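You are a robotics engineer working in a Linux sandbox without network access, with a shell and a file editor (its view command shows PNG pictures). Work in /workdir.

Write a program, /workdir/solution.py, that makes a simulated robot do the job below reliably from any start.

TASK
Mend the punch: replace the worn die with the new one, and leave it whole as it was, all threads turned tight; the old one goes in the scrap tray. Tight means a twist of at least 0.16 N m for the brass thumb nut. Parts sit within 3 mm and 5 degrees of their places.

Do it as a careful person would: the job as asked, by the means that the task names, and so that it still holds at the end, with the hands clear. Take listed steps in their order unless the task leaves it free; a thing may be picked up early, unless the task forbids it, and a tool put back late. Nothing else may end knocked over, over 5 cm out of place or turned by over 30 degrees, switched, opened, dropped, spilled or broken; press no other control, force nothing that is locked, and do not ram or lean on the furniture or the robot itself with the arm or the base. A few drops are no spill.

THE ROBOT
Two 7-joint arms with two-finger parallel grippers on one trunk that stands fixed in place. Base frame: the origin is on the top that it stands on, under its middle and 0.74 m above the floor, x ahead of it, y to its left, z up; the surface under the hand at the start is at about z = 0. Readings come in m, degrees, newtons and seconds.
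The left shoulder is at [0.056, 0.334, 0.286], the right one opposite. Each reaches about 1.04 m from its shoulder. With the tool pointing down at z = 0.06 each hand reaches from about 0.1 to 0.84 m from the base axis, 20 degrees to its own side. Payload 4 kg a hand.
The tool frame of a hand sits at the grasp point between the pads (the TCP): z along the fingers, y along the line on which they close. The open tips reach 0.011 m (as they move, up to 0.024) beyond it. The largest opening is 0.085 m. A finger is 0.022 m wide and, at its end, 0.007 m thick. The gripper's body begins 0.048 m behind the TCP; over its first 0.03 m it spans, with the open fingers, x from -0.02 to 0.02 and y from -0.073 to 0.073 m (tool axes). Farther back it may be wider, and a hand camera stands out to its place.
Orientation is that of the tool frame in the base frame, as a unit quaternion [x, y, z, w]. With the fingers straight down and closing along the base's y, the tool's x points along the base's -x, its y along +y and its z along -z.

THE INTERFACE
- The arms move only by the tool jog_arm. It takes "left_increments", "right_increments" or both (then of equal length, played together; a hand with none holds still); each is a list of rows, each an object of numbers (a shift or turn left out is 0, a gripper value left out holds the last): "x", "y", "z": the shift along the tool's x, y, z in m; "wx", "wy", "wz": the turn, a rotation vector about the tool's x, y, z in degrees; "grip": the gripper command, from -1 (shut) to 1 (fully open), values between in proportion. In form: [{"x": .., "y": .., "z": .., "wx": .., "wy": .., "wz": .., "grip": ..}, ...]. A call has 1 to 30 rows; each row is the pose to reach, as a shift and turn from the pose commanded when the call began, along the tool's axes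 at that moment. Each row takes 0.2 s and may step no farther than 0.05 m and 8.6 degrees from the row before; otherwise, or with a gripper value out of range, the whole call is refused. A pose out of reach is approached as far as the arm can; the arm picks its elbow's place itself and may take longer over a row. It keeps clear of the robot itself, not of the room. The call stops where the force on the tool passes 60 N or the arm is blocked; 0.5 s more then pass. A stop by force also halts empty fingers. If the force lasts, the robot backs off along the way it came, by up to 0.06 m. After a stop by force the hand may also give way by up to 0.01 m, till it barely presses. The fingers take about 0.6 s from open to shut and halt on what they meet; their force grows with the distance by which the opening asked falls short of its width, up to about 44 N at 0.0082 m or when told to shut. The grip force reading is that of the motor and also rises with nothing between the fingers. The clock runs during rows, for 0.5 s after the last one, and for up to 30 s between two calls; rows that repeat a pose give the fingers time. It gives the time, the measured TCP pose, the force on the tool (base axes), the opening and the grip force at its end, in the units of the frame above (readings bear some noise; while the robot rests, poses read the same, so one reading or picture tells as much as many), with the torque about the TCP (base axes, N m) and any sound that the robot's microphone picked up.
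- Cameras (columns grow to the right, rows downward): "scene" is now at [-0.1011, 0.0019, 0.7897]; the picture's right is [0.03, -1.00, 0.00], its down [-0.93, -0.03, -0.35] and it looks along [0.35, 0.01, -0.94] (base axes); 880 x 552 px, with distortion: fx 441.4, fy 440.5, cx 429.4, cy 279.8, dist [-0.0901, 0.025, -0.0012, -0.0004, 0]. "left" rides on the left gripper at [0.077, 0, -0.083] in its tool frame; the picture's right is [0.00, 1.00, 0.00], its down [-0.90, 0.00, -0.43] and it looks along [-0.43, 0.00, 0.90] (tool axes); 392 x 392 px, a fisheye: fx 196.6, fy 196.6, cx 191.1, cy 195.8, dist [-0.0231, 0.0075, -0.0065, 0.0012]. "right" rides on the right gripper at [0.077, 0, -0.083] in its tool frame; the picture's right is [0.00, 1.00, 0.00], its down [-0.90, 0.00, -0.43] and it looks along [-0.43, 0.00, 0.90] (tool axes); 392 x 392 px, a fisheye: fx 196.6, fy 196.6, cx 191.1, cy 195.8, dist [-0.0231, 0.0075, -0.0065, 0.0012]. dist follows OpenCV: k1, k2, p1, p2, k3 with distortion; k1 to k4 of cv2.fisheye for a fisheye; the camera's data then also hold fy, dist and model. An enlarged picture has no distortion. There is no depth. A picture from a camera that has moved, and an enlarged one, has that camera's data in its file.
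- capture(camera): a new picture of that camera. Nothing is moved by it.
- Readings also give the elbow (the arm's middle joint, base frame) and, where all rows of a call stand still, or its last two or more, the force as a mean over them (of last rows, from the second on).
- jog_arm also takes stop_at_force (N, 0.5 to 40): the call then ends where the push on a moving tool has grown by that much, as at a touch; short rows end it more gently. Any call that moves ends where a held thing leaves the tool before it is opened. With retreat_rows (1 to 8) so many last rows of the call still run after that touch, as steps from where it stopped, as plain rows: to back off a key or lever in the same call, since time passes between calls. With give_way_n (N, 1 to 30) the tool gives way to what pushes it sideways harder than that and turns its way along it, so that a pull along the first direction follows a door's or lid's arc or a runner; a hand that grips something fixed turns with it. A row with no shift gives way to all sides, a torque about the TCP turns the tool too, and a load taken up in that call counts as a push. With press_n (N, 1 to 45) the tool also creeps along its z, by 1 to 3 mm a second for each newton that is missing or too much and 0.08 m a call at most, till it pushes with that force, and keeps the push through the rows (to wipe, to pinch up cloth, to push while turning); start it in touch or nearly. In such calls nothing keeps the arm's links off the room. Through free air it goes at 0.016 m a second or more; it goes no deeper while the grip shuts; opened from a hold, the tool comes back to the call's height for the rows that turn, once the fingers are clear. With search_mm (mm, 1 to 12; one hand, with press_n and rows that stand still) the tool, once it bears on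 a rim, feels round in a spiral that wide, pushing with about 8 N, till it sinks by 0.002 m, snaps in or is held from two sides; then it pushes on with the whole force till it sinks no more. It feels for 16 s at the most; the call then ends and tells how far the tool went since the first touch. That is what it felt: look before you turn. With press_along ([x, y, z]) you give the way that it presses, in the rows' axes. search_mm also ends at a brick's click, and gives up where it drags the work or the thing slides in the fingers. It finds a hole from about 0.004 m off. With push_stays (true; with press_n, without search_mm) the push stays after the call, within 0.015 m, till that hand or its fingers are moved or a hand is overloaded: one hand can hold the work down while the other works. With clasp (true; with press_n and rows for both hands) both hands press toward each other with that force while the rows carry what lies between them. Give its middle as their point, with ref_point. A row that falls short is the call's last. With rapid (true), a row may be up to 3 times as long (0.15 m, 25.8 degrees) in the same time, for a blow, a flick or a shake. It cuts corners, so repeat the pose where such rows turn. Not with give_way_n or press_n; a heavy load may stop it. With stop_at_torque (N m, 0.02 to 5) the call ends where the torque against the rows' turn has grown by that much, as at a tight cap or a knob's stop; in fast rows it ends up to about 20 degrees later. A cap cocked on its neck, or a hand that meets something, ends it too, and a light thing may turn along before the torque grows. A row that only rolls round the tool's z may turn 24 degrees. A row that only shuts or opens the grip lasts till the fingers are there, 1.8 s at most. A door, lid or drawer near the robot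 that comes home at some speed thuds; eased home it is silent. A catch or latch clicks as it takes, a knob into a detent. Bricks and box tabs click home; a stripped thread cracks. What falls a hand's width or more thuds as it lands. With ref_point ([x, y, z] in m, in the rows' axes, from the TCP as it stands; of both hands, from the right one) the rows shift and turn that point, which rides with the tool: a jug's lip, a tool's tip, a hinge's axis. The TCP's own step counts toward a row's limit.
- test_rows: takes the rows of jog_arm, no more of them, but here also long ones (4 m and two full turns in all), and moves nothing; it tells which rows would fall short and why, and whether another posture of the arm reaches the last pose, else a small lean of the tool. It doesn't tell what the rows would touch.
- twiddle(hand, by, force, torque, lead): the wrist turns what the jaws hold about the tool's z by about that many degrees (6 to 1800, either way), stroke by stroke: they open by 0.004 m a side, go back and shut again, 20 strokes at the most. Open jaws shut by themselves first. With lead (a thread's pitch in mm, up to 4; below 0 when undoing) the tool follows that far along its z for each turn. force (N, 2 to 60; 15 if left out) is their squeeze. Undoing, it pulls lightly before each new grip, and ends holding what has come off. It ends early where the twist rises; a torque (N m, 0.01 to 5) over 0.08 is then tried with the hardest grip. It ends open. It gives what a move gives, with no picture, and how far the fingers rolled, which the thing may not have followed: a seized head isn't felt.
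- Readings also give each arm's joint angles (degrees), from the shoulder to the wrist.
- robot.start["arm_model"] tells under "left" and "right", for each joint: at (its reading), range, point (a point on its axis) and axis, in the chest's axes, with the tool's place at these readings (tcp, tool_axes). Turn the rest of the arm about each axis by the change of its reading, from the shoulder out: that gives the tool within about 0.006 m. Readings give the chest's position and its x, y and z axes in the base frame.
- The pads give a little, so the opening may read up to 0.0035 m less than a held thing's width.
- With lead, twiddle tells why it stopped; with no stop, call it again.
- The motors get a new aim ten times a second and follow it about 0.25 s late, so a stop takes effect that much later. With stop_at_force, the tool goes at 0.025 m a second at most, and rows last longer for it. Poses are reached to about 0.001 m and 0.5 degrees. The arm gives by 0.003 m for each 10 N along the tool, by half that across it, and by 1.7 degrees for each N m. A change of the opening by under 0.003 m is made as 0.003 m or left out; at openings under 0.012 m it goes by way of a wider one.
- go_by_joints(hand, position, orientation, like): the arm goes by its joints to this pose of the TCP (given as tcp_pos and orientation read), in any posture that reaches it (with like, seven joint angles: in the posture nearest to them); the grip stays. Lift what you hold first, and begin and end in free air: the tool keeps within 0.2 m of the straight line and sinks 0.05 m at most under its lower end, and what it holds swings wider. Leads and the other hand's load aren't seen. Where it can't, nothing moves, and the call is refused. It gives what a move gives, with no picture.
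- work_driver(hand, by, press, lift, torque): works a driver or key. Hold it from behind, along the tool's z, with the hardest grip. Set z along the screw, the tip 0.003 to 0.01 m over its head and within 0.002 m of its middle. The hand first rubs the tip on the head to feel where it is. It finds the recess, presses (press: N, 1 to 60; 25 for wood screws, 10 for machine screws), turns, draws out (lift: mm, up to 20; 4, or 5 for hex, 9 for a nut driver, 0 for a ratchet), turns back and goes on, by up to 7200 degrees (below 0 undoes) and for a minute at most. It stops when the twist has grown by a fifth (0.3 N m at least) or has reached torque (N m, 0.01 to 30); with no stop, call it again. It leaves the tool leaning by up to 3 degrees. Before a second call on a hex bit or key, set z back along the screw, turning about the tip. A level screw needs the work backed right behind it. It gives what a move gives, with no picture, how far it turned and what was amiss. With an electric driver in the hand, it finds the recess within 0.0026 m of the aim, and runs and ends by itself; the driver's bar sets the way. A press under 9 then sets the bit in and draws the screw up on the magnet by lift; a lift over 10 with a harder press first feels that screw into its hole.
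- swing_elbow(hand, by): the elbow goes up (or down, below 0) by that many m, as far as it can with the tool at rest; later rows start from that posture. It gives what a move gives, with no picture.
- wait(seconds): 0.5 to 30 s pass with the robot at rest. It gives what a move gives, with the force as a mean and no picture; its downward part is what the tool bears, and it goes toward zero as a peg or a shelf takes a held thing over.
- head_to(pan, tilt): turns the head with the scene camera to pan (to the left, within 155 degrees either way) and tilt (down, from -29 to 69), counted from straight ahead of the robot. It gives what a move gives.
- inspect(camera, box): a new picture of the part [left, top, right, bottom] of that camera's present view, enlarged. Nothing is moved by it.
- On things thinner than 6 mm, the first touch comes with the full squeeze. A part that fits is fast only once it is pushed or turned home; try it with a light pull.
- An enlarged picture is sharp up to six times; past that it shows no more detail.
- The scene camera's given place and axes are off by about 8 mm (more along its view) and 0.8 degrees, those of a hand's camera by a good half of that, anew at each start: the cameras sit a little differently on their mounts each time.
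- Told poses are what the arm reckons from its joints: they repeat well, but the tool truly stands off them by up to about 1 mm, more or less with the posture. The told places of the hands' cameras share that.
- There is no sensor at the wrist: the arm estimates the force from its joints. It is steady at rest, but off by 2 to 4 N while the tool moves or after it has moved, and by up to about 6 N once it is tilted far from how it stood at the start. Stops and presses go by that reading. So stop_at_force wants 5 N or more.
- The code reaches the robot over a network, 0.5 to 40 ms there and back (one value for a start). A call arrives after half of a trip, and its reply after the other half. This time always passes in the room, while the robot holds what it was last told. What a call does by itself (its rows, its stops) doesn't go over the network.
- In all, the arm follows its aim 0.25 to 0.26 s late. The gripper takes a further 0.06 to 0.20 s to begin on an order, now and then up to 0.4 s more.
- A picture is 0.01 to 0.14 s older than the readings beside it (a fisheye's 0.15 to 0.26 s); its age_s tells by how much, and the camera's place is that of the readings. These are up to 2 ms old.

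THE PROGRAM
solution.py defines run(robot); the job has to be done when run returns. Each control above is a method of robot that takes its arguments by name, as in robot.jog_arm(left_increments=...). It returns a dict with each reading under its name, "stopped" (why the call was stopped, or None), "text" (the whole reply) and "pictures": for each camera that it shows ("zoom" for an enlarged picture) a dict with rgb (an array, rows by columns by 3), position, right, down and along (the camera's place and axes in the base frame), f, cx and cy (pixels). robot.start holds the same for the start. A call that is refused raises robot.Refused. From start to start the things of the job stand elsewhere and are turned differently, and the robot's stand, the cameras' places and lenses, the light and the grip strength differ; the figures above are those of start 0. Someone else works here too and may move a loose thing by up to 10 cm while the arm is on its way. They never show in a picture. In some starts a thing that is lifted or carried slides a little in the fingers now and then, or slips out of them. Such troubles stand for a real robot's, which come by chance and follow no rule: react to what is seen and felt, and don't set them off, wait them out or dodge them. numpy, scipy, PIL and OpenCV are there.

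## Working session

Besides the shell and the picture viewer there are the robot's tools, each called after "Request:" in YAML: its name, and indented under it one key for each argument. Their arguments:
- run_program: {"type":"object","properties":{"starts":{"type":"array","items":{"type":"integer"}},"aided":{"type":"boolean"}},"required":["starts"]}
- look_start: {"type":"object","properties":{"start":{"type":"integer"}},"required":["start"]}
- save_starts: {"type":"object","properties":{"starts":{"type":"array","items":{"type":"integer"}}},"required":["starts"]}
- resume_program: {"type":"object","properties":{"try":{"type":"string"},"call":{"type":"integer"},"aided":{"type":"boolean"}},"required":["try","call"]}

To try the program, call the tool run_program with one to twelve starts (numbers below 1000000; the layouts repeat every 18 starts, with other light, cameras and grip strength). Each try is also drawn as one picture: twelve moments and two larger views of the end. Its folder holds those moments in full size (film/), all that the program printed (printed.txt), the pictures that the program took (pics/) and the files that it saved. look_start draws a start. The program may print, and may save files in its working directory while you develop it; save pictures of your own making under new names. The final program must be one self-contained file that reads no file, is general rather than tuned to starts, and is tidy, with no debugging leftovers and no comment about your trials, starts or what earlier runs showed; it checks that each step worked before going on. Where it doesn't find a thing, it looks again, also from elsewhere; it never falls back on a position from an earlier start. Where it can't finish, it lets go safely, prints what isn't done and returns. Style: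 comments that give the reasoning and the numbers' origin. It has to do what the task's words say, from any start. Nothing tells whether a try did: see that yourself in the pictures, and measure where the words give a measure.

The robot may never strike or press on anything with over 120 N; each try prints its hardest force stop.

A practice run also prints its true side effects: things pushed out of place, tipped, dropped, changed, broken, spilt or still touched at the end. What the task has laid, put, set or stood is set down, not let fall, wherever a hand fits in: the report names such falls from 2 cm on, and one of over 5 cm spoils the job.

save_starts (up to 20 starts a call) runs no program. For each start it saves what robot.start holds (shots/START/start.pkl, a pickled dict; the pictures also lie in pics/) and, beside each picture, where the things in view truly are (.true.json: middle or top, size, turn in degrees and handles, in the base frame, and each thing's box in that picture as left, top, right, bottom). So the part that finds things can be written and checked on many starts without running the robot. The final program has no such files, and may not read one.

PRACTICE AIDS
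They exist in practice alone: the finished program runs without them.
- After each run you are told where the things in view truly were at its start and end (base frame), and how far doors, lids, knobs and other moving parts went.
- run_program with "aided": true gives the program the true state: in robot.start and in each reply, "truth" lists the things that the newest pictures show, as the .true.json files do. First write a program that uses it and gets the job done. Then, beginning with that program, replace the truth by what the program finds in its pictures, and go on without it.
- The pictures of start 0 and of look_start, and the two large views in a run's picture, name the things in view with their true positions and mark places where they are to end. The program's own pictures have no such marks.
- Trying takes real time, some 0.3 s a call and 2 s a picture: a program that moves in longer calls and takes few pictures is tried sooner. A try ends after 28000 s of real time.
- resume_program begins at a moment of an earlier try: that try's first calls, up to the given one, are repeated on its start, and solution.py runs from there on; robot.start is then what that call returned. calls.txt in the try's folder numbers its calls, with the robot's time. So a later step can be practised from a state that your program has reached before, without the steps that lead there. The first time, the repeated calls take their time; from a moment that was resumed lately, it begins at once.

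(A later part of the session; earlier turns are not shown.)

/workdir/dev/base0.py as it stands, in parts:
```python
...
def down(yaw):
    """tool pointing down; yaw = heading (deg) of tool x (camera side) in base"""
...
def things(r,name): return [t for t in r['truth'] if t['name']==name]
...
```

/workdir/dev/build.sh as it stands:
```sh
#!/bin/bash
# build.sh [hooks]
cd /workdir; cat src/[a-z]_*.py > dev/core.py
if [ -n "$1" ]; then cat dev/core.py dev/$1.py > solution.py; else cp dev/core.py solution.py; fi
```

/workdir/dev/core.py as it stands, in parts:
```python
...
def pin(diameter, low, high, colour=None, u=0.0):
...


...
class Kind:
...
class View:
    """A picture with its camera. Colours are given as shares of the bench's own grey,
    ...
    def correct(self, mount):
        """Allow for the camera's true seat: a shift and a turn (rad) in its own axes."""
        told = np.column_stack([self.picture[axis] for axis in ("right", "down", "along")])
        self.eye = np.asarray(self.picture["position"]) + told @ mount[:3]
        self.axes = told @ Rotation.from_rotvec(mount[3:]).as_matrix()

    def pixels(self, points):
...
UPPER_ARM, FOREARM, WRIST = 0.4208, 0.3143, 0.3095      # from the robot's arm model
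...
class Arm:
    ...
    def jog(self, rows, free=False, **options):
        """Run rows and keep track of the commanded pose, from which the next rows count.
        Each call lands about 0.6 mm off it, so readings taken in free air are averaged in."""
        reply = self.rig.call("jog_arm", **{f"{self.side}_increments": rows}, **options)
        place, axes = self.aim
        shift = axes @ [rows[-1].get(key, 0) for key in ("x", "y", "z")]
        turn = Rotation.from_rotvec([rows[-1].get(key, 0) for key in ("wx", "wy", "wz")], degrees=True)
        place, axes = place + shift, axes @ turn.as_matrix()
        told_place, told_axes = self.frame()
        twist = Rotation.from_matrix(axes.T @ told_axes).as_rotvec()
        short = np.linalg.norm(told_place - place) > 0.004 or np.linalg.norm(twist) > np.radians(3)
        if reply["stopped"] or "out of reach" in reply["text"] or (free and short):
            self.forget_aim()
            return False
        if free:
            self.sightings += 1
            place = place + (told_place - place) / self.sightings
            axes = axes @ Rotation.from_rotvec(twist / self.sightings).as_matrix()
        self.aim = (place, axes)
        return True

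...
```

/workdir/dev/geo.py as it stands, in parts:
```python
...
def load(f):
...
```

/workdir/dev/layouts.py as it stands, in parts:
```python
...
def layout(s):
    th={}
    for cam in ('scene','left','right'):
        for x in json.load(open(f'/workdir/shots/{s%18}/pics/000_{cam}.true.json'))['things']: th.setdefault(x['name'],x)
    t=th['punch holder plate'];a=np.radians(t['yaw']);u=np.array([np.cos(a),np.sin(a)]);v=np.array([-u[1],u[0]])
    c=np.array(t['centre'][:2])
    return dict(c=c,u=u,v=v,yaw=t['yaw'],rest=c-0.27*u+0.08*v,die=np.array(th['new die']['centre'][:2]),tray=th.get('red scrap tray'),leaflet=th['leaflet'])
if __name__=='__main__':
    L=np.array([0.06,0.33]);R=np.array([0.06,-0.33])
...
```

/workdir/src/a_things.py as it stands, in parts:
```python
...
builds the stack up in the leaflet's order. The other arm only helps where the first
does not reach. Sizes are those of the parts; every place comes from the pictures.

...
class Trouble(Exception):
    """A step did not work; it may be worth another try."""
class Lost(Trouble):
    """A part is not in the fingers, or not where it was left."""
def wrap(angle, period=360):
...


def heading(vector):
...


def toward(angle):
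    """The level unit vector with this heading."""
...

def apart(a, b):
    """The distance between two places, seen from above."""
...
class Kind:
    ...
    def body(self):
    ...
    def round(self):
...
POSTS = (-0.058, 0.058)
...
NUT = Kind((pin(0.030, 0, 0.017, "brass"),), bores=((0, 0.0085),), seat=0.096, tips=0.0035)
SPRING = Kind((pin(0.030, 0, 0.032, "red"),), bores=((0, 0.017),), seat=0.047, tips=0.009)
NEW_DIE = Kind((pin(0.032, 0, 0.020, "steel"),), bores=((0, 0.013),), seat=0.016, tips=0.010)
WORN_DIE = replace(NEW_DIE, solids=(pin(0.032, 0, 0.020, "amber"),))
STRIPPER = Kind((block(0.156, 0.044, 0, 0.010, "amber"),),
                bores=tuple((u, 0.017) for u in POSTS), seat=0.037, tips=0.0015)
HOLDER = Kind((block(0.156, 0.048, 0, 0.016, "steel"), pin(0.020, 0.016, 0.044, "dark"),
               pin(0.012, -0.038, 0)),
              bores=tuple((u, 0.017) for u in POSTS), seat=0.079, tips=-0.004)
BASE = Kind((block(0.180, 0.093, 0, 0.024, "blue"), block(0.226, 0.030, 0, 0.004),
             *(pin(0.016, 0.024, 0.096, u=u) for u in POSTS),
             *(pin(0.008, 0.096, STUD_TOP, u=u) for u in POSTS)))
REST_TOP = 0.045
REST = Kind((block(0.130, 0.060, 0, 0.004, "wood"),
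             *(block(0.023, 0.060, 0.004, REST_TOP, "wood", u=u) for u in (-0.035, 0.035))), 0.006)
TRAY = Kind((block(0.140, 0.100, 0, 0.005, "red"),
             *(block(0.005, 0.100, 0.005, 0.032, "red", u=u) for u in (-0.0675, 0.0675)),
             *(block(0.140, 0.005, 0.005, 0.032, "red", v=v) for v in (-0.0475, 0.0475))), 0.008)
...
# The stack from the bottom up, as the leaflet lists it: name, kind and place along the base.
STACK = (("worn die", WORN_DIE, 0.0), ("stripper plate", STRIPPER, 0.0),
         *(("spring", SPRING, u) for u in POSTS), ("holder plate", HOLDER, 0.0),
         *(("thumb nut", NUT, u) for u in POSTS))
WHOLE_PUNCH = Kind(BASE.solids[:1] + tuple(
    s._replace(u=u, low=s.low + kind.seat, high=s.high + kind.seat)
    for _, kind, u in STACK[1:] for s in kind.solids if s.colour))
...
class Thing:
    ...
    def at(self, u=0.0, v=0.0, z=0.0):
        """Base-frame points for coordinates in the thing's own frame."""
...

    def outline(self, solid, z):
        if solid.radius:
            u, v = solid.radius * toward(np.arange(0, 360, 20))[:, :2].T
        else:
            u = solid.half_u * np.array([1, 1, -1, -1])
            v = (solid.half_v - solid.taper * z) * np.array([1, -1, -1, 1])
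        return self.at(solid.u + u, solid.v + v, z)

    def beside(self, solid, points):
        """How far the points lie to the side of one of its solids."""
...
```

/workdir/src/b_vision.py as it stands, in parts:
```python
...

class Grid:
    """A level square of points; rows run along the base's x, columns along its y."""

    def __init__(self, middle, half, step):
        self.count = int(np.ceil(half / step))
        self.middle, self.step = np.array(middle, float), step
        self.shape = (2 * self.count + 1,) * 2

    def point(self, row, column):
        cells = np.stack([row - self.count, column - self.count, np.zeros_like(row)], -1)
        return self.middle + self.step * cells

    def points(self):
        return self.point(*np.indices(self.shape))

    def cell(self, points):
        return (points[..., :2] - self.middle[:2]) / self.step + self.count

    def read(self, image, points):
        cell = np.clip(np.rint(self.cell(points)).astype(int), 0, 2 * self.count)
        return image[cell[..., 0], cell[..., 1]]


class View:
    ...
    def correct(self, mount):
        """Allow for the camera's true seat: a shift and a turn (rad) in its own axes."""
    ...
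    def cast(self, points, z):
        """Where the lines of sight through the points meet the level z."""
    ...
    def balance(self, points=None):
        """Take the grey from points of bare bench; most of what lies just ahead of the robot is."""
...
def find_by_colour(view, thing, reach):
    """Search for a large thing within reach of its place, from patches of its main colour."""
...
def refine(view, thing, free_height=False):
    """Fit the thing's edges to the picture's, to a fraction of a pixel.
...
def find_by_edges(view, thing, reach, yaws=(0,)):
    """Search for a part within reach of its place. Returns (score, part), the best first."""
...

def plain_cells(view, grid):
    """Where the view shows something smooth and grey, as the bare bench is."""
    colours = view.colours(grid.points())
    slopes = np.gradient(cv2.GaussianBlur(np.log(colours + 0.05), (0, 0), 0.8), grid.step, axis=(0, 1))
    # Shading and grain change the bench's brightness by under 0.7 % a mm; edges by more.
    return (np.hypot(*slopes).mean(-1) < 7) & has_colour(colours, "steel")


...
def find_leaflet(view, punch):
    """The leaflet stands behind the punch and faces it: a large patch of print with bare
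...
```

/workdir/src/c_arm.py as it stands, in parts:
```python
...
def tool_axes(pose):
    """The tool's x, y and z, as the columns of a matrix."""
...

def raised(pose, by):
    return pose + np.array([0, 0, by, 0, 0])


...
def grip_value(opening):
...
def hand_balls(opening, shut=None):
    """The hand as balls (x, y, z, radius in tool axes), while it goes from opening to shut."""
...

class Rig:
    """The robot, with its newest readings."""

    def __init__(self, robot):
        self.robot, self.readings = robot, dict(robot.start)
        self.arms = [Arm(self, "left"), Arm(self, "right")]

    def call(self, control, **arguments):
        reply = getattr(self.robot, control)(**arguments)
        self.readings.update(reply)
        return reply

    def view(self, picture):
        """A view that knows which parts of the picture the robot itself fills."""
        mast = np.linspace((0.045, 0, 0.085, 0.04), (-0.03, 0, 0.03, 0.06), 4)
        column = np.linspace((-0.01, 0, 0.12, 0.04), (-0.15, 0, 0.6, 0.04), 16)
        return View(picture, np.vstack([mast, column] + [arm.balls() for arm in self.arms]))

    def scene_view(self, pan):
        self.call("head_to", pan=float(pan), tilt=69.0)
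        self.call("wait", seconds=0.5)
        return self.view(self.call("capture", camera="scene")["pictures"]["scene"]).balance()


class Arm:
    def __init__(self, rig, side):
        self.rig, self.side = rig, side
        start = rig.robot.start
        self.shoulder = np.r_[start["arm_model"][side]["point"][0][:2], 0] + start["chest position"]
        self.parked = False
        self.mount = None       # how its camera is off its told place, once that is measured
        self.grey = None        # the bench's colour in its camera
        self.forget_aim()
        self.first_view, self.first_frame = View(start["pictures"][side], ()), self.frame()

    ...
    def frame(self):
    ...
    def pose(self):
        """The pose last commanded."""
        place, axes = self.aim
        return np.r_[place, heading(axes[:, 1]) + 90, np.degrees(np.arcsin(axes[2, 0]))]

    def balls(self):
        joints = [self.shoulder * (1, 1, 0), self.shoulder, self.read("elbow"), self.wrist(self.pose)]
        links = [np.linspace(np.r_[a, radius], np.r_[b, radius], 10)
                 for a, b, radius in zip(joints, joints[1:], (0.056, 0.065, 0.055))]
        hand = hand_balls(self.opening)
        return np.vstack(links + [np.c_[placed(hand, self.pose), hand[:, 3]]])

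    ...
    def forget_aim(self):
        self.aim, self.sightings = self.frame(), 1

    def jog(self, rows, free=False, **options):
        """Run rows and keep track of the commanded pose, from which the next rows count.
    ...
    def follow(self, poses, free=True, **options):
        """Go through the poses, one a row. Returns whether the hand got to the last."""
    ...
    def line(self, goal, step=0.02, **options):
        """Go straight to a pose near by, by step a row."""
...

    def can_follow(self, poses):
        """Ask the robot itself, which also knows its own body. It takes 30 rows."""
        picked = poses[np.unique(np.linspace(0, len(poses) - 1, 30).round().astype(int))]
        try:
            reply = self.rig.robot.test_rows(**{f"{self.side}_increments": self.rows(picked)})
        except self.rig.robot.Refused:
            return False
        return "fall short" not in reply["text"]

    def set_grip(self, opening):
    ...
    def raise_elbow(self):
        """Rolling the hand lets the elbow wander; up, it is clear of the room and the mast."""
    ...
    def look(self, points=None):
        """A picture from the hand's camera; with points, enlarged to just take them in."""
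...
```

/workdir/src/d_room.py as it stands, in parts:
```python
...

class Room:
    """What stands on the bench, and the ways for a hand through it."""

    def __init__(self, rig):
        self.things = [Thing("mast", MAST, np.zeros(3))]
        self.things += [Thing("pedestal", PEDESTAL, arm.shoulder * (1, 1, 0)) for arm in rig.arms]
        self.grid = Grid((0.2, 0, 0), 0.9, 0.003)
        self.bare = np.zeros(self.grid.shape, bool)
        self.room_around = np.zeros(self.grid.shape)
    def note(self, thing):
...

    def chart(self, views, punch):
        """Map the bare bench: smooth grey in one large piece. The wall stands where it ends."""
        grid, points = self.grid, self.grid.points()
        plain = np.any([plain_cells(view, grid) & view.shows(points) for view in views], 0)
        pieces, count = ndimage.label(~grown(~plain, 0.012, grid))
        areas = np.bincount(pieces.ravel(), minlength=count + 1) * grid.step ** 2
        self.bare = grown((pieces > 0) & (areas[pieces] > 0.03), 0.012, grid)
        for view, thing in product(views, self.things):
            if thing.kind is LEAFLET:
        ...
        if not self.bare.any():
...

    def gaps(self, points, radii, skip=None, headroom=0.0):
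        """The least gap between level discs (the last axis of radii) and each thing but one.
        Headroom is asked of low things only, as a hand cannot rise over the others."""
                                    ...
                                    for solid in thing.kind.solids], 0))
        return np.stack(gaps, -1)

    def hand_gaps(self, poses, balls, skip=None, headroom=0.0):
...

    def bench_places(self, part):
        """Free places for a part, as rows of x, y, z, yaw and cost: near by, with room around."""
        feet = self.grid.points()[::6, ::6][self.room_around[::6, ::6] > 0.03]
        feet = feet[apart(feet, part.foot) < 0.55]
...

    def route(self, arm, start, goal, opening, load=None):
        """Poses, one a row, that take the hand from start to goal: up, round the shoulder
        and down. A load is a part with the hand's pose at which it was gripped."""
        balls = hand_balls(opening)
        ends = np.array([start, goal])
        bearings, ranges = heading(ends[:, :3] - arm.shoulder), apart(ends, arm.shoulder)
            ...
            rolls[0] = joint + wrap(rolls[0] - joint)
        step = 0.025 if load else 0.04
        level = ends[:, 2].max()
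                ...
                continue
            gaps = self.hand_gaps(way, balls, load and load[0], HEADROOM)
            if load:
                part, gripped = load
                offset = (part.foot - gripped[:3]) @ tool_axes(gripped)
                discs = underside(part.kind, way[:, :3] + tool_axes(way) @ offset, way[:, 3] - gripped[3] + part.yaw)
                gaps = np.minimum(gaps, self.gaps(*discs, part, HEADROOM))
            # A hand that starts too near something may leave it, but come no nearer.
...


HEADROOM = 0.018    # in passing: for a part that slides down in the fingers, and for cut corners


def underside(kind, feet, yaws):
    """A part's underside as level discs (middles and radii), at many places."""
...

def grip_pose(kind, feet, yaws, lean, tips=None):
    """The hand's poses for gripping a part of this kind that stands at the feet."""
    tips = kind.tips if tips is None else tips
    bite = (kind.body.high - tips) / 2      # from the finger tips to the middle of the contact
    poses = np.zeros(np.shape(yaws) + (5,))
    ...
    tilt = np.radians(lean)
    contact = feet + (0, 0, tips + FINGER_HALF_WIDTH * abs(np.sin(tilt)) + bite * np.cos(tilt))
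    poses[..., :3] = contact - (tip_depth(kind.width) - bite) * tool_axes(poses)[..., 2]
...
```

```bash
cd /workdir && python3 - <<'E'
p='src/a_things.py'; s=open(p).read()
old=s[s.index("STACK = ("):s.index("WHOLE_PUNCH")]
s=s.replace(old,'''STACK = (("worn die", WORN_DIE, 0.0), ("stripper plate", STRIPPER, 0.0),
         ("left spring", SPRING, POSTS[0]), ("right spring", SPRING, POSTS[1]), ("holder plate", HOLDER, 0.0),
         ("left nut", NUT, POSTS[0]), ("right nut", NUT, POSTS[1]))
''')
s=s.replace('''    def outline(self, solid, z):''','''    def take_place_of(self, other):
        self.foot, self.yaw = other.foot, other.yaw

    def outline(self, solid, z):''')
open(p,'w').write(s)

p='src/c_arm.py'; s=open(p).read()
old=s[s.index("    def can_follow("):s.index("        try:\n            reply = self.rig.robot.test_rows")]
s=s.replace(old,'''    def can_follow(self, ways):
        """Ask the robot itself, which also knows its own body. It takes 30 long rows."""
        picked = [pose for way in ways for pose in way[::-len(way) // 12][::-1]]
''')
s=s.replace("self.aim, self.sightings = self.frame(), 1","self.aim, self.sightings = self.frame(), 0")
s=s.replace('''        self.parked = False
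''','''        self.parked = False
        self.hold = None
''')
s=s.replace('''class Rig:''','''class Hold:
    """How a part sits in the hand."""

    def __init__(self, part, pose):
        self.part, self.offset, self.yaw = part, (part.foot - pose[:3]) @ tool_axes(pose), part.yaw - pose[3]

    def foot(self, pose):
        return pose[..., :3] + tool_axes(pose) @ self.offset


class Rig:''')
old=s[s.index('''        place, axes = self.aim
        return np.r_[place'''):s.index("    def balls(self):")]
s=s.replace(old,'''        return pose_of(*self.aim)

    @property
    def told_pose(self):
        return pose_of(*self.frame())

''')
s=s.replace('''def raised(pose, by):''','''def pose_of(place, axes):
    return np.r_[place, heading(axes[:, 1]) + 90, np.degrees(np.arcsin(axes[2, 0]))]


def raised(pose, by):''')
open(p,'w').write(s)

p='src/d_room.py'; s=open(p).read()
s=s.replace("opening, load=None):","opening, hold=None):").replace('''        and down. A load is a part with the hand's pose at which it was gripped."""
        balls = hand_balls(opening)
''','''        and down, on the lowest and straightest way that is clear; None if there is none."""
        balls, part = hand_balls(opening), hold and hold.part
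''').replace("0.025 if load else","0.025 if hold else").replace("load and load[0]","part")
old=s[s.index("            if load:\n"):s.index("                gaps = np.minimum(gaps, self.gaps(*discs")]
s=s.replace(old,'''            if hold:
                discs = underside(part.kind, hold.foot(way), way[:, 3] + hold.yaw)
''')
old=s[s.index('''        """The least gap between level discs'''):s.index("        return np.stack(gaps, -1)")]
s=s.replace(old,'''        """The least gap between a set of level discs and each thing but one, less the headroom.
        Low things are also passed wider, since the hand can rise over them instead."""
        gaps = []
        for thing in self.things:
            if thing is not skip:
                margin = thing.kind.margin + (headroom / 2 if thing.kind.body.high < 0.2 else 0.0)
                gaps.append(np.min([np.maximum(thing.beside(solid, points) - radii - margin,
                                               points[..., 2] - thing.foot[2] - solid.high - headroom).min(-1)
                                    for solid in thing.kind.solids], 0))
''')
s=s.replace('''

HEADROOM = 0.018    # in passing: for a part that slides down in the fingers, and for cut corners
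''','')
s=s.replace('''class Room:''','''HEADROOM = 0.018    # in passing: for a part that slides down in the fingers, and for cut corners


class Room:''')
s=s.replace('''    def bench_places(self, part):''','''    def lift_to_clear(self, part, foot, yaw):
        """How far a part has to rise from a place to be well clear of what is there."""
        lifts = np.arange(0.03, 0.13, 0.004)
        discs = underside(part.kind, foot + lifts[:, None] * (0, 0, 1), np.full(len(lifts), yaw))
        return lifts[(self.gaps(*discs, part, HEADROOM).min(-1) >= 0).argmax()]

    def bench_places(self, part):''')
s=s.replace("[::6, ::6]","[::7, ::7]")
s=s.replace('''def grip_pose(kind, feet, yaws, lean, tips=None):''','''def grip_pose(kind, feet, yaws, lean):''').replace('''    tips = kind.tips if tips is None else tips
''','').replace("(kind.body.high - tips)","(kind.body.high - kind.tips)").replace("(0, 0, tips + FINGER","(0, 0, kind.tips + FINGER")
open(p,'w').write(s)
E
cat > src/e_job.py <<'E'


# ------------------------------------------------------------------------- the job

LEANS = (0, 10, -10, 17, -17, 24, -24, 30, -30)
CLEARANCE = 0.016       # the jaws open this much wider than a part
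LOOK_HEIGHT = 0.05      # over a grip: the whole part shows between the open fingers
TOUCH = 8               # N; the force reading is off by up to 4 N on the move

PITCH = 0.00125         # M8 studs
STROKE = 180            # of the wrist, for each grip on a nut
THREAD = 2160           # a nut sits about six turns deep
TIGHT = 0.35            # N m; twice the 0.16 asked, since the twist is only estimated

Grip = namedtuple("Grip", "arm lean side")
Leg = namedtuple("Leg", "grip pick put place last")     # one carry: poses, the place's row, and if it ends the move


def place_row(thing, cost=0.0):
    return np.array([[*thing.foot, thing.yaw, cost]])


class Job:
    def __init__(self, robot):
        self.rig = Rig(robot)
        self.room = Room(self.rig)
        self.main = None        # the arm that works on the punch
        self.base = self.rest = self.tray = None
        self.seats = {}         # each part as it belongs in the punch
        self.undone = {}        # for each nut on its stud, how far it has been turned off

    # --- getting about

    def travel(self, arm, goal):
        way = self.room.route(arm, arm.pose, goal, arm.opening, arm.hold)
        if way is None:
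            raise Trouble(f"no clear way for the {arm.side} hand")
        arm.parked = False
        arrived = arm.follow(way)
        self.check_hold(arm)
        arm.raise_elbow()
        if not arrived:
            raise Trouble(f"the {arm.side} hand was stopped on its way")

    def travel_to_best(self, arm, poses, costs):
        """Go to the cheapest of the poses that the hand can get to."""
        for index in np.argsort(costs)[:min(np.isfinite(costs).sum(), 40)]:
            way = self.room.route(arm, arm.pose, poses[index], arm.opening, arm.hold)
            if way is not None and arm.can_follow([way]):
                return self.travel(arm, poses[index])
        raise Trouble(f"the {arm.side} hand cannot get where it is needed")

    def park(self, arm):
        """Draw an arm in, over the leaflet's height, and swing it away from the other."""
        if not arm.parked:
            outward = np.arange(-60, 91, 15)
            bearings = outward * np.sign(arm.shoulder[1])
            poses = np.column_stack([(arm.shoulder + 0.3 * toward(bearings))[:, :2],
                                     np.full(len(bearings), 0.36), bearings, 0 * bearings])
            self.travel_to_best(arm, poses, self.room.cost(arm, poses, hand_balls(arm.opening)) - outward / 30)
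            arm.parked = True

    def make_room_for(self, arm):
        for other in self.rig.arms:
            if other is not arm:
                self.park(other)

    def go_and_see(self, arm, point, height, back, roll=None):
        """Bring the camera over a point: the TCP at that height, and back from the point by that much."""
        self.make_room_for(arm)
        yaws, leans = np.array(list(product(np.arange(0, 360, 10), (0, 15, 25)))).T
        poses = np.column_stack([(point - back * toward(yaws))[:, :2], np.full(len(yaws), height), yaws, leans])
        costs = self.room.cost(arm, poses, hand_balls(arm.opening), arm.hold and arm.hold.part) + leans / 5
        costs += np.abs(arm.roll(poses) - arm.roll(arm.pose)) / 200 if roll is None else np.abs(arm.roll(poses) - roll) / 15
        self.travel_to_best(arm, poses, costs)

    def overview(self, arm, point, height=0.22):
        """A wide picture from straight over a point, where the fingers hide little of it."""
        self.go_and_see(arm, point, height, 0.08)
        view = arm.look()
        if arm.grey is None:
            arm.grey = view.balance(self.room.grid.points()[::4, ::4][self.room.room_around[::4, ::4] > 0.02]).grey
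        return view

    # --- finding things

    def read_scene(self, first_view):
        """Find the punch, the leaflet and the bare bench, turning the head if need be."""
        for pan in (None, 0, -40, 40):
            view = first_view if pan is None else self.rig.scene_view(pan)
            score, punch = find_by_colour(view, Thing("punch", WHOLE_PUNCH, np.array([0.3, 0, 0])), 0.6)
            if score > 0.3:
                punch.yaw = wrap(punch.yaw + 90, 180) - 90      # u to the robot's right, v away from it
                score, leaflet = find_leaflet(view, punch)
                if score > 0.4:
                    self.room.note(leaflet)
                    self.room.chart([view], punch)
                    return view, self.room.note(punch)
        raise Trouble("the punch and its leaflet were not found")

    def calibrate(self, arm, marks):
        """Measure how the hand's camera sits, and where the marks (round parts) truly stand:
        only with both right do they stay put as the hand turns and rises over them."""
        middle = np.mean([mark.top for mark in marks], 0)
        layout = [mark.top - middle for mark in marks]
        sightings = []

        def tops(unknown):
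            return middle + (*unknown[6:8], 0) + Rotation.from_rotvec((0, 0, unknown[8])).apply(layout)

        def misfit(unknown):
            misses = []
            for view, index, ray in sightings:
                view.correct(unknown[:6])
                misses.append((view.cast(view.eye + view.axes @ ray, middle[2]) - tops(unknown)[index])[:2])
            # A sighting is good to 0.3 mm; a camera sits about 3 mm and 0.006 rad off on each axis.
            return np.r_[np.ravel(misses) / 0.0003, unknown / np.repeat((0.003, 0.006, 0.1), 3)]

        unknown = np.zeros(9)
        for over, back, roll in ((0.17, 0.06, -40), (0.055, 0.03, -120), (0.055, 0.03, 0), (0.055, 0.03, 120), (0.17, 0.03, 120)):
            self.go_and_see(arm, middle, middle[2] + over, back, roll)
            view = arm.look(np.vstack([surround(mark, 0.02) for mark in marks]))
            for index, mark in enumerate(marks):
                for score, seen in find_by_edges(view, mark, 0.012 if sightings else 0.035)[:1]:
                    if score > GOOD_FIT:
                        sightings.append((view, index, view.axes.T @ (seen.top - view.eye)))
            if not sightings:
                raise Lost(f"the {marks[0].name} is not where it seemed to be")
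            unknown = least_squares(misfit, unknown, loss="soft_l1", f_scale=2, x_scale=0.003).x
            arm.mount = unknown[:6]
            for mark, top in zip(marks, tops(unknown)):
                mark.foot = mark.foot + top - mark.top
        if len(sightings) < 4 * len(marks) or np.median(np.abs(misfit(unknown)[:-9])) > 2:
            arm.mount = None
            raise Trouble(f"the {arm.side} camera's pictures do not agree")

    def spot(self, view, thing, reach):
        """Look for a thing within reach of its place in one view, and move it there."""
        if thing.kind.bores:
            yaws = (0,) if thing.kind.round else np.arange(-90, 90, 4)
            others = [other for other in self.room.things if other is not thing and other.foot[2] < thing.top[2]]
            found = [seen for score, seen in find_by_edges(view, thing, reach, yaws) if score > GOOD_FIT
                     and (thing.foot[2] > 0.002 or all(other.beside(other.kind.body, seen.foot) > 0.005 for other in others))]
        else:
            found = [seen for score, seen in [find_by_colour(view, thing, reach)] if score > 0.25]
        if found:
            thing.take_place_of(found[0])
        return bool(found)

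    def search(self, thing, arms):
        """Look for a thing from over its last place, and then from all round."""
        middle = thing.foot
        points = [middle] + [middle + radius * toward(self.base.yaw + angle)
                             for radius in (0.15, 0.3) for angle in (0, 180, -60, -120, 60, 120)]
        for point, arm in product(points, arms):
            try:
                view = self.overview(arm, point)
            except Lost:
                raise
            except Trouble:
                continue
            thing.foot = point
            if self.spot(view, thing, 0.25):
                return
        thing.foot = middle
        raise Trouble(f"the {thing.name} was not found")

    def survey(self):
        """Find everything, choose the arm, and return the stack's parts and the new die."""
        rig, room = self.rig, self.room
        _, punch = self.read_scene(rig.view(rig.robot.start["pictures"]["scene"]).balance())
        for arm in rig.arms:
            self.park(arm)
        scene, punch = self.read_scene(rig.scene_view(heading(punch.foot + (0.25, 0, 0))))
        self.rest, self.tray, die = (Thing(name, kind, punch.foot, punch.yaw) for name, kind in
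                                     (("rest", REST), ("scrap tray", TRAY), ("new die", NEW_DIE)))
        # An arm works best about 0.5 m from its shoulder; the punch is often too near the other.
        work = [punch.at(u) for u in POSTS] + [self.rest.foot for seen in [self.spot(scene, self.rest, 0.35)] if seen]
        self.main = min(rig.arms, key=lambda arm: np.abs(apart(np.array(work), arm.shoulder) - 0.52).max())

        seen_at = punch.foot
        self.spot(self.overview(self.main, punch.foot, 0.28), punch, 0.04)
        nuts = [Thing("nut", NUT, punch.at(u, 0, NUT.seat)) for u in POSTS]
        self.calibrate(self.main, nuts)
        self.base = room.note(Thing("punch", BASE, (nuts[0].foot + nuts[1].foot) * (0.5, 0.5, 0),
                                    heading(nuts[1].foot - nuts[0].foot)))
        stack = [room.note(Thing(name, kind, self.base.at(u, 0, kind.seat), self.base.yaw)) for name, kind, u in STACK]
        self.seats = {part: replace(part) for part in stack}
        self.seats[die] = self.seats[stack[0]]
        self.undone = {part: 0 for part in stack if part.kind is NUT}

        # The punch's true place takes most of the error out of the head's picture.
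        scene.eye = scene.eye + self.base.foot - seen_at
        room.note(find_leaflet(scene, self.base)[1])
        room.chart([scene], self.base)
        for thing in (self.rest, self.tray, die):
            thing.foot = self.base.foot
            if not self.spot(scene, thing, 0.35 if thing is self.rest else 0.5):
                self.search(thing, [self.main])
            room.note(thing)
        # The rest is often half hidden from the head, and the holder will hide it from the hand.
        self.search(self.rest, [self.main])
        return stack, die

    # --- choosing how to carry a part

    def grip_options(self, grip, part, places):
        """For each place, the cost and the pose of the best way to hold the part there."""
        kind = part.kind
        yaws = places[:, 3:4] + (np.arange(0, 360, 15) if kind.round else grip.side)
        poses = grip_pose(kind, places[:, None, :3], yaws, grip.lean)
        costs = self.room.cost(grip.arm, poses, hand_balls(kind.width + CLEARANCE, kind.width), part, 0.11)
        if kind is NUT and places[0, 2] >= NUT.seat:    # on its stud, a whole stroke has to be free
            costs = np.mean([np.roll(costs, k, 1) for k in range(-STROKE // 30, STROKE // 30 + 1)], 0)
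        best = costs.argmin(1)
        extra = (grip.lean / 14) ** 2 + 6 * (grip.arm is not self.main)
        return costs.min(1) + places[:, 4] + extra, poses[np.arange(len(places)), best]

    def legs(self, part, goal):
        """Ways to carry the part to its goal, the best first; then, for where no one grip
        does at both ends, ways to a place on the bench from which another grip does."""
        grips = [Grip(*g) for g in product(self.rig.arms, LEANS, (0,) if part.kind.round else (0, 180))]
        # Only the main arm knows the punch well enough, and it works there upright;
        # the holder alone may need a lean, to reach as far as its rest.
        at_punch = [grip for grip in grips if grip.arm is self.main and (grip.lean == 0 or part.kind is HOLDER)]
        holders = [arm for arm in self.rig.arms if arm.hold]
        if holders:
            picks = [(0, holders[0].hold.grip, None)]
        else:
            picks = [(cost[0], grip, pose[0]) for grip in (at_punch if self.in_punch(part) else grips)
                     for cost, pose in [self.grip_options(grip, part, place_row(part))] if np.isfinite(cost[0])]
            picks.sort(key=lambda pick: pick[0])

        def best_legs(pairs, places, last, onward=0.0):
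            found = []
            for (cost, grip, pick), other in pairs if len(places) else ():
                costs, poses = self.grip_options(other, part, places)
                costs = costs + cost + onward + abs(grip.lean - other.lean) / 10
                found += [(costs[i], Leg(grip, pick, poses[i], places[i], last))
                          for i in np.argsort(costs)[[0, *range(2, min(len(costs), 30), 9)]] if np.isfinite(costs[i])]
            return [leg for _, leg in sorted(found, key=lambda item: item[0])[:10]]

        if goal is None:
            yield from best_legs([(pick, pick[1]) for pick in picks[:2]], self.room.bench_places(part), True)
            return
        places = self.places_at(goal, part)
        allowed = at_punch if goal is self.base else grips
        tipping = 24 if goal is self.tray else 0        # scrap may be set down on its edge, and settles
        yield from best_legs([(pick, other) for pick, other in product(picks[:8], allowed)
                              if other._replace(lean=pick[1].lean) == pick[1] and abs(other.lean - pick[1].lean) <= tipping],
                             places, True)
        spots = self.room.bench_places(part)
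        if part.kind is not HOLDER and len(spots):
            ends = sorted(((self.grip_options(grip, part, places)[0].min(), grip) for grip in allowed), key=lambda end: end[0])
            onward = np.min([cost + self.grip_options(grip, part, spots)[0] for cost, grip in ends[:3]], 0)
            yield from best_legs([(pick, pick[1]) for pick in picks[:4]], spots, False, onward)

    def places_at(self, goal, part):
        if goal is self.base:
            return place_row(self.seats[part])
        if goal is self.rest:       # it is 12 mm deeper than the holder is wide
            return np.array([(*goal.at(0, v, REST_TOP), goal.yaw + turn, 100 * abs(v))
                             for v in (0, -0.007, 0.007) for turn in (0, 180)])
        return np.array([(*goal.at(u, v, TRAY.body.high), goal.yaw, 20 * np.hypot(u, v))
                         for u in np.linspace(-0.03, 0.03, 5) for v in (-0.012, 0, 0.012)])

    def in_punch(self, part):
        return apart(part.foot, self.seats[part].foot) < 0.006 and part.foot[2] > 0.01

    def choose_leg(self, part, goal):
        """The first way that the robot finds in reach from end to end."""
        for leg in self.legs(part, goal):
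            arm = leg.grip.arm
            if part in self.undone and leg.pick is not None:
                leg = leg._replace(pick=leg.pick - (0, 0, 0, STROKE / 2, 0))
            if part.kind is NUT and goal is self.base and leg.last:
                leg = leg._replace(put=leg.put + (0, 0, 0, STROKE / 2, 0))
            ways, start, hold = [], arm.pose, arm.hold
            if not hold:
                start, hold = raised(leg.pick, self.room.lift_to_clear(part, part.foot, part.yaw)), Hold(part, leg.pick, leg.grip)
                ways = [self.room.route(arm, arm.pose, raised(leg.pick, LOOK_HEIGHT), part.kind.width + CLEARANCE), [leg.pick]]
            over = raised(leg.put, self.room.lift_to_clear(part, leg.place[:3], leg.place[3]))
            ways += [self.room.route(arm, start, over, part.kind.width, hold), [leg.put]]
            if all(way is not None for way in ways):
                self.make_room_for(arm)
                if arm.can_follow(ways):
                    return leg
        raise Trouble(f"there is no way to carry the {part.name}")

    # --- carrying

    def check_hold(self, arm):
        """Keep the held part's place up to date, and notice when it has left the fingers."""
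        hold = arm.hold
        if hold and abs(arm.opening - hold.part.kind.width) > 0.004:
            arm.hold = None
            raise Lost(f"the {hold.part.name} is not in the fingers")
        if hold:
            hold.part.foot, hold.part.yaw = hold.foot(arm.told_pose), arm.told_pose[3] + hold.yaw

    def locate(self, arm, part, reach=0.025):
        """Measure a part's place closely, from where the hand is."""
        view = arm.look(surround(part, reach))
        found = find_by_edges(view, part, reach, (0,) if part.kind.round else np.arange(-8, 9, 2))
        if not found or found[0][0] < GOOD_FIT:
            raise Lost(f"the {part.name} is not where it was")
        part.take_place_of(found[0][1])

    def take(self, part, leg):
        arm, pick = leg.grip.arm, leg.pick.copy()
        opening = part.kind.width + CLEARANCE
        planned = replace(part)
        if arm.mount is None:
            self.overview(arm, part.foot)
            self.calibrate(arm, [part])
        arm.set_grip(opening)
        self.travel(arm, raised(pick, LOOK_HEIGHT))
        self.locate(arm, part)
        pick[:3] += part.foot - planned.foot
        pick[3] += part.yaw - planned.yaw
        if self.room.hand_gaps(pick, hand_balls(opening, part.kind.width), part).min() < -0.002:
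            raise Trouble(f"the {part.name} needs another grip")
        arm.line(raised(pick, part.kind.body.high - part.kind.tips + 0.008))
        if not arm.line(pick, 0.005, stop_at_force=TOUCH + 2):
            arm.line(raised(arm.pose, LOOK_HEIGHT))
            raise Lost(f"the fingers met something at the {part.name}")
        arm.hold = Hold(part, arm.told_pose, leg.grip)
        arm.hold.centre()
        arm.set_grip(0)
        self.check_hold(arm)
        if part in self.undone:
            self.unscrew(arm, part)
        lifted = arm.line(raised(arm.pose, self.room.lift_to_clear(part, part.foot, part.yaw)), 0.008)
        self.check_hold(arm)
        if not lifted:
            raise Trouble(f"the {part.name} does not come away")
        self.undone.pop(part, None)

    def measure_hold(self, arm):
        """Parts slide in the fingers, so see how this one sits now."""
        hold = arm.hold
        view = arm.look(surround(hold.part, 0.012))
        self.check_hold(arm)
        score, seen = find_in_hand(view, hold.part)
        if score > GOOD_FIT:
            hold.part.take_place_of(seen)
            arm.hold = Hold(hold.part, arm.told_pose, hold.grip)

    def lower(self, arm, goal):
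        """Let the held part down till it bears; returns how far over the goal the hand stopped."""
        # The arm gives by 0.3 mm for each N, so aim below the goal to feel the touch.
        arm.line(raised(goal, -0.008), 0.004, free=False, stop_at_force=TOUCH)
        self.check_hold(arm)
        return arm.told_pose[2] - goal[2]

    def let_go(self, arm):
        part, arm.hold = arm.hold.part, None
        arm.set_grip(part.kind.width + CLEARANCE)
        arm.line(raised(arm.pose, LOOK_HEIGHT))

    def set_down(self, part, leg, goal):
        """Stand the held part on the bench, on the rest or in the tray."""
        arm = leg.grip.arm
        over = raised(leg.put, self.room.lift_to_clear(part, leg.place[:3], leg.place[3]))
        if goal is self.tray:       # it is loose, so see that it is still there
            self.travel(arm, raised(leg.put, 0.12))
            before = replace(goal)
            if not self.spot(arm.look(), goal, 0.15):
                self.search(goal, [arm])
            if apart(goal.foot, before.foot) > 0.008 or abs(wrap(goal.yaw - before.yaw, 180)) > 10:
                raise Trouble("the tray has been moved")
        self.travel(arm, over)
        # A part that has slid, or is tipped, touches up to 14 mm early; any other thing is higher.
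        if self.lower(arm, leg.put) > 0.014 and self.lower(arm, leg.put) > 0.014:
            self.room.block_off(leg.place[:3])
            arm.line(over)
            raise Trouble(f"something is in the way of the {part.name}")
        self.let_go(arm)
        part.foot = np.r_[part.foot[:2], leg.place[2]]

    def fit(self, part, leg):
        """Put the held part into the punch, and make sure that it is home."""
        arm, seat = leg.grip.arm, self.seats[part]
        rise = THREAD / 360 * PITCH if part.kind is NUT else 0.0     # a nut stops at the thread's start
        lift = self.room.lift_to_clear(part, seat.foot, seat.yaw)
        self.travel(arm, raised(leg.put, lift))
        for attempt in range(4):
            self.measure_hold(arm)
            goal = leg.put.copy()
            if not part.kind.round:
                goal[3] = seat.yaw - arm.hold.yaw
            goal[:3] += seat.foot - arm.hold.foot(goal)
            arm.line(raised(goal, lift - 0.008))
            proud = self.lower(arm, raised(goal, rise))
            if proud > 0.003 and attempt > 0:       # on a rim once more: feel for the hole
                arm.jog([{"z": 0.0}] * 2, press_n=10, search_mm=4)
                arm.forget_aim()
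                self.check_hold(arm)
                proud = arm.told_pose[2] - goal[2] - rise
            if proud <= 0.003:
                break
            arm.line(np.r_[arm.pose[:2], goal[2] + lift, goal[3:]], 0.008)
        else:
            raise Trouble(f"the {part.name} does not go home")
        if part.kind is NUT:
            self.screw_on(arm, part)
        else:
            self.let_go(arm)
        part.take_place_of(seat)

    def move(self, part, goal=None):
        """Carry a part into the punch, onto the rest, into the tray or (no goal) onto the bench."""
        problem = None
        for _ in range(10):
            try:
                if isinstance(problem, Lost):
                    self.find_again(part)
                problem = None
                leg = self.choose_leg(part, goal)
                if not leg.grip.arm.hold:
                    self.take(part, leg)
                if leg.last and goal is self.base:
                    self.fit(part, leg)
                else:
                    self.set_down(part, leg, goal if leg.last else None)
                self.locate(leg.grip.arm, part)
                if leg.last:
                    return
            except Trouble as trouble:
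                print(f"{trouble}; trying again")
                problem = trouble
        raise Trouble(f"the {part.name} could not be moved")

    def find_again(self, part):
        arm = next((arm for arm in self.rig.arms if not arm.parked), self.main)
        arm.set_grip(part.kind.width + CLEARANCE)
        arm.line(raised(arm.pose, LOOK_HEIGHT))
        if self.spot(arm.look(), part, 0.03):
            return
        self.undone.pop(part, None)
        part.foot = part.foot * (1, 1, 0)
        self.search(part, [arm])

    # --- threads

    def stroke(self, arm, turn, regrip=True, step=15, push=0.0, **options):
        """Turn the nut (below 0: off), following its thread; first go back for a new grip.
        Steps of 15 degrees are as fast as the wrist rolls without throwing the elbow about."""
        rows, back = [], -turn if regrip else 0
        if regrip:
            rows += [{"grip": grip_value(NUT.width + 0.008)}]
            rows += [{"wz": float(angle)} for angle in np.linspace(0, back, STROKE // 15 + 1)[1:]]
            arm.jog(rows + [{"wz": back, "grip": -1}])
        shares = np.linspace(0, 1, STROKE // step + 1)[1:]
        done = arm.jog([{"wz": turn * t, "z": turn * t / 360 * PITCH + push} for t in shares], **options)
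        self.check_hold(arm)
        return done

    def unscrew(self, arm, nut):
        """Turn the gripped nut till a light pull brings it away."""
        regrip = False
        while self.undone[nut] < 2 * THREAD:
            if self.undone[nut] >= THREAD - STROKE:
                # Held by the thread, 6 mm stretch the arm by 20 N.
                before = arm.read("force")[2]
                arm.jog([{"z": -0.003}] + [{"z": -0.006}] * 3)
                self.check_hold(arm)
                if before - arm.read("force")[2] < 9:
                    return
                arm.jog([{"z": 0.003}, {"z": 0.006}])
            self.stroke(arm, -STROKE, regrip)
            self.undone[nut] += STROKE
            regrip = True
        raise Trouble(f"the {nut.name} does not come off")

    def screw_on(self, arm, nut):
        """Run the nut, which rests on its stud, down and turn it tight."""
        start = arm.pose
        home = grip_pose(NUT, self.seats[nut].foot, start[3] - STROKE / 2, 0)
        self.undone[nut] = THREAD
        for count in range(THREAD // STROKE + 4):
            # The first stroke presses by 1.5 mm (5 N), so that the thread takes.
            if not self.stroke(arm, STROKE, count > 0, push=0.0015 * (count == 0), stop_at_torque=0.4):
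                break
            self.undone[nut] = max(self.undone[nut] - STROKE, 0)
        # A fast stop lets the nut spring back, so the last turn is a slow one.
        arm.hold = None
        arm.set_grip(NUT.width + 0.008)
        arm.line(home)
        reply = self.rig.call("twiddle", hand=arm.side, by=360, lead=PITCH * 1000, torque=TIGHT)
        arm.forget_aim()
        arm.set_grip(NUT.width + CLEARANCE)
        arm.line(raised(arm.pose, LOOK_HEIGHT))
        if not reply["stopped"]:
            raise Trouble(f"the {nut.name} does not get tight")

    # --- all of it

    def run(self):
        stack, new_die = self.survey()
        for part in reversed(stack[1:]):
            self.move(part, self.rest if part.kind is HOLDER else None)
        self.move(stack[0], self.tray)
        for part in [new_die] + stack[1:]:
            self.move(part, self.base)
        self.park(self.main)


def run(robot):
    Job(robot).run()
E
python3 - <<'E'
p='/workdir/src/c_arm.py'; s=open(p).read()
old=s[s.index("    def __init__(self, part, pose):"):s.index("    def foot(self, pose):")]
s=s.replace(old,'''    def __init__(self, part, pose, grip):
        self.part, self.grip = part, grip
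        self.offset, self.yaw = (part.foot - pose[:3]) @ tool_axes(pose), part.yaw - pose[3]

    def centre(self):
        """The jaws push a part to their middle, and a plate square to them."""
        self.offset[1], self.yaw = 0.0, -self.grip.side

''')
open(p,'w').write(s)
p='/workdir/src/b_vision.py'; s=open(p).read()
s=s.replace('''def plain_cells(''','''def find_in_hand(view, part):
    """Fit a held part, which may have slid down in the fingers. Returns (score, part)."""
    fits = [refine(view, replace(part, foot=part.foot - (0, 0, slide)), True) for slide in (0, 0.003, 0.006, 0.009)]
    return max(fits, key=lambda fit: fit[0])


def surround(thing, margin):
    """Points round the body's top, with a margin: what a close look has to take in."""
    outline = thing.outline(thing.kind.body, thing.kind.body.high)
    return (outline[:, None] + margin * toward(np.arange(0, 360, 45))).reshape(-1, 3)


def plain_cells(''')
s=s.replace('''class Grid:''','''GOOD_FIT = 0.55     # least score of a fit by edges; clutter stays under it


class Grid:''')
open(p,'w').write(s)
E
dev/build.sh
```

```text
(no output)
```

```bash
cd /workdir && python3 - <<'E'
p='/workdir/src/d_room.py'; s=open(p).read()
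s=s.replace('''    def chart(self''','''    def block_off(self, place):
        """Keep away from a place where something was felt."""
        self.things.append(Thing("something", Kind((pin(0.06, 0, 0.035),)), place * (1, 1, 0)))

    def chart(self''')
open(p,'w').write(s)
E
dev/build.sh
cat > dev/mock.py <<'E'
"""kinematic stand-in for logic tests"""
import sys,pickle,time,io,contextlib
sys.path.insert(0,'/workdir/dev')
import core
from core import *
from layouts import layout
np.set_printoptions(precision=3,suppress=True,linewidth=200)
COL=dict(brass=(230,190,100),red=(190,50,45),steel=(235,235,240),amber=(170,120,50),dark=(50,50,55),blue=(70,90,115),wood=(200,160,120))
class Mock:
    class Refused(Exception): pass
    def __init__(s,n):
        s.start=st=pickle.load(open(f'/workdir/shots/{n}/start.pkl','rb')); l=layout(n); s.t=0; s.pics=0; s.calls=0
        s.f={h:(np.array(st[h+'_tcp_pos']),Rotation.from_quat(st[h+'_orientation']).as_matrix()) for h in('left','right')}; s.f0=dict(s.f)
        s.w={'left':.085,'right':.085}; s.held={}; s.force=0
        s.base=Thing('base',BASE,np.r_[l['c'],0],l['yaw'])
        s.parts=[Thing(nm,k,s.base.at(u,0,k.seat),l['yaw']) for nm,k,u in STACK]+[Thing('new die',NEW_DIE,np.r_[l['die'],0])]
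        tr=Thing('tray',TRAY,np.r_[l['tray']['centre'][:2],0],l['tray']['yaw']) if l['tray'] else Thing('tray',TRAY,s.base.at(.29,.06),l['yaw'])
        if n%18==13: tr=Thing('tray',TRAY,s.base.at(.15,.045),l['yaw']-42)
        s.tray=tr; s.rest=Thing('rest',REST,np.r_[l['rest'],0],l['yaw'])
        s.turn={p:0 for p in s.parts if p.kind is NUT}
    def reply(s,**k):
        r={'stopped':None,'text':'','time_s':s.t}; s.calls+=1
        for h,(p,R) in s.f.items():
            sh=np.array([.06,.33 if h=='left' else -.33,.2858]); l=p-WRIST*R[:,2]-sh; d=np.linalg.norm(l); a=(UPPER_ARM**2-FOREARM**2+d*d)/2/d
            up=np.cross(np.cross(l,(0,0,1)),l); up/=np.linalg.norm(up)
            r.update({h+'_tcp_pos':p,h+'_orientation':Rotation.from_matrix(R).as_quat(),h+'_gripper_width':s.w[h],h+'_force':[0,0,s.force],h+'_elbow':sh+l*a/d+up*np.sqrt(max(UPPER_ARM**2-a*a,1e-6))})
        r.update(k); return r
    def support(s,p):
        if min(apart(p.foot,s.base.at(u)) for u in (0,*POSTS))<0.002: return p.kind.seat+(0.0075 if p.kind is NUT and p not in s.turn else 0)
        if apart(p.foot,s.rest.foot)<0.02: return REST_TOP
        if s.tray.beside(TRAY.body,p.foot)<-0.02: return .005
        return .024 if s.base.beside(BASE.body,p.foot)<0 else 0
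    def jog_arm(s,**k):
        h='left' if 'left_increments' in k else 'right'; rows=k[h+'_increments']; p0,R0=s.f[h]; s.t+=.5; s.force=0
        assert 1<=len(rows)<=30
        last=np.zeros(6)
        for r in rows:
            v=np.array([r.get(c,0) for c in('x','y','z','wx','wy','wz')],float); d=v-last; last=v; s.t+=.2
            assert np.linalg.norm(d[:3])<=.05 and np.linalg.norm(d[3:])<=(24 if not d[3:5].any() else 8.6),d
            p,R=s.f[h]=(p0+R0@v[:3],R0@Rotation.from_rotvec(v[3:],degrees=True).as_matrix()); pose=pose_of(p,R)
            if h in s.held:
                H=s.held[h]; q=H.part
                if q in s.turn:
                    s.turn[q]-=d[5]
                    if s.turn[q]<0: s.turn[q]=0; return s.reply(stopped='torque')
                    q.foot=np.r_[q.foot[:2],NUT.seat+s.turn[q]/360*PITCH]
                    if s.turn[q]>2150 and H.foot(pose)[2]>q.foot[2]+.002: del s.turn[q]
                    else: s.force=-(H.foot(pose)[2]-q.foot[2])/.0003
                else:
                    q.foot,q.yaw=H.foot(pose),pose[3]+H.yaw; under=s.support(q)-q.foot[2]
                    if under>0.0005:
                        q.foot[2]+=under; s.f[h]=(p+(0,0,under),R)
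                        if q.kind is NUT and q.foot[2]>.09: s.turn[q]=2160
                        return s.reply(stopped='force')
            if 'grip' in r:
                s.w[h]=(r['grip']+1)/2*.085; s.t+=.6
                if r['grip']>-1: s.held.pop(h,None)
                else:
                    for q in s.parts:
                        if np.linalg.norm(q.at(z=(q.kind.body.high+q.kind.tips)/2)-p-.017*R[:,2])<.008: s.held[h]=Hold(q,pose,None); s.w[h]=q.kind.width
        return s.reply()
    def test_rows(s,**k):
        assert len(list(k.values())[0])<=30
        return {'text':'every row is in reach'}
    def wait(s,seconds): s.t+=seconds; return s.reply()
    def head_to(s,**k): return s.reply()
    def swing_elbow(s,**k): return s.reply()
    def twiddle(s,**k): s.held.pop(k['hand'],None); s.t+=11; return s.reply(stopped='the twist at the wrist rose to the torque asked for')
    def inspect(s,camera,box): return s.capture(camera,box)
    def capture(s,camera,box=None):
        c=dict(s.start['pictures'][camera]); s.pics+=1
        if camera=='scene': return s.reply(pictures={'scene':c})
        (p,R),(p0,R0)=s.f[camera],s.f0[camera]; M=R@R0.T
        c['position']=p+M@(c['position']-p0)
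        for a in('right','down','along'): c[a]=M@c[a]
        if box:
            lo,hi=np.tan((np.reshape(box,(2,2))-(c['cx'],c['cy']))/c['f']); f=392/(hi-lo).max()
            c.update(f=f,fy=f,model=None,cx=196-f*(lo+hi)[0]/2,cy=196-f*(lo+hi)[1]/2)
        v=View(c,()); im=np.full((392,392,3),170,np.uint8)
        def fill(P,col):
            if ((P-v.eye)@v.axes[:,2]).min()>0.01: cv2.fillConvexPoly(im,cv2.convexHull(np.rint(v.pixels(P)*16).astype(np.int32)),col,cv2.LINE_8,4)
        dense=lambda P:np.linspace(P,np.roll(P,1,0),6).reshape(-1,3)
        for t,so in sorted(((t,so) for t in s.parts+[s.base,s.tray,s.rest] for so in t.kind.solids),key=lambda x:x[0].foot[2]+(x[1].high if x[1].colour else x[1].low)):
            col=np.array(COL.get(so.colour,(200,200,200)),float)
            fill(np.vstack([dense(t.outline(so,z)) for z in(so.low,so.high)]),tuple(col*.7)); fill(dense(t.outline(so,so.high)),tuple(col))
            if so is t.kind.body:
                for u,d in t.kind.bores: fill(t.outline(pin(d,0,0,u=u),so.high),(40,40,40))
        c['rgb']=im
        return s.reply(pictures={'zoom' if box else camera:c})
if __name__=='__main__':
    cl=Job.choose_leg
    def choose(self,part,goal):
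        leg=cl(self,part,goal); b=self.base; o=leg.place[:3]-b.foot
        if goal is not b or not leg.last: print('  %s %s%d(%.2f,%.2f)%s'%(part.name.split()[-1][:3] if 'plate' not in part.name else part.name[:3],leg.grip.arm.side[0],leg.grip.lean,o@toward(b.yaw),o@toward(b.yaw+90),'' if leg.last else '*')+('' if abs(leg.put[4]-leg.grip.lean)<1 else '>%d'%leg.put[4]),end='')
        return leg
    Job.choose_leg=choose
    for n in map(int,sys.argv[1:]):
        m=Mock(n); t=time.time(); print(n,end='')
        try: run(m)
        except Trouble as e: print('TROUBLE',e)
        print(' | sim %.0f calls %d pics %d cpu %.0f'%(m.t,m.calls,m.pics,time.time()-t),flush=True)
E
python3 dev/mock.py 0
```

```text
0  nut r0(-0.24,-0.22)  nut r0(-0.34,-0.22)  hol r10(0.27,-0.08)  spr r0(-0.24,-0.32)  spr r0(-0.15,-0.08)  str r0(-0.37,-0.32)  die r0(-0.29,-0.06)>-10  die r-17(-0.43,-0.19)* | sim 781 calls 373 pics 46 cpu 13
```

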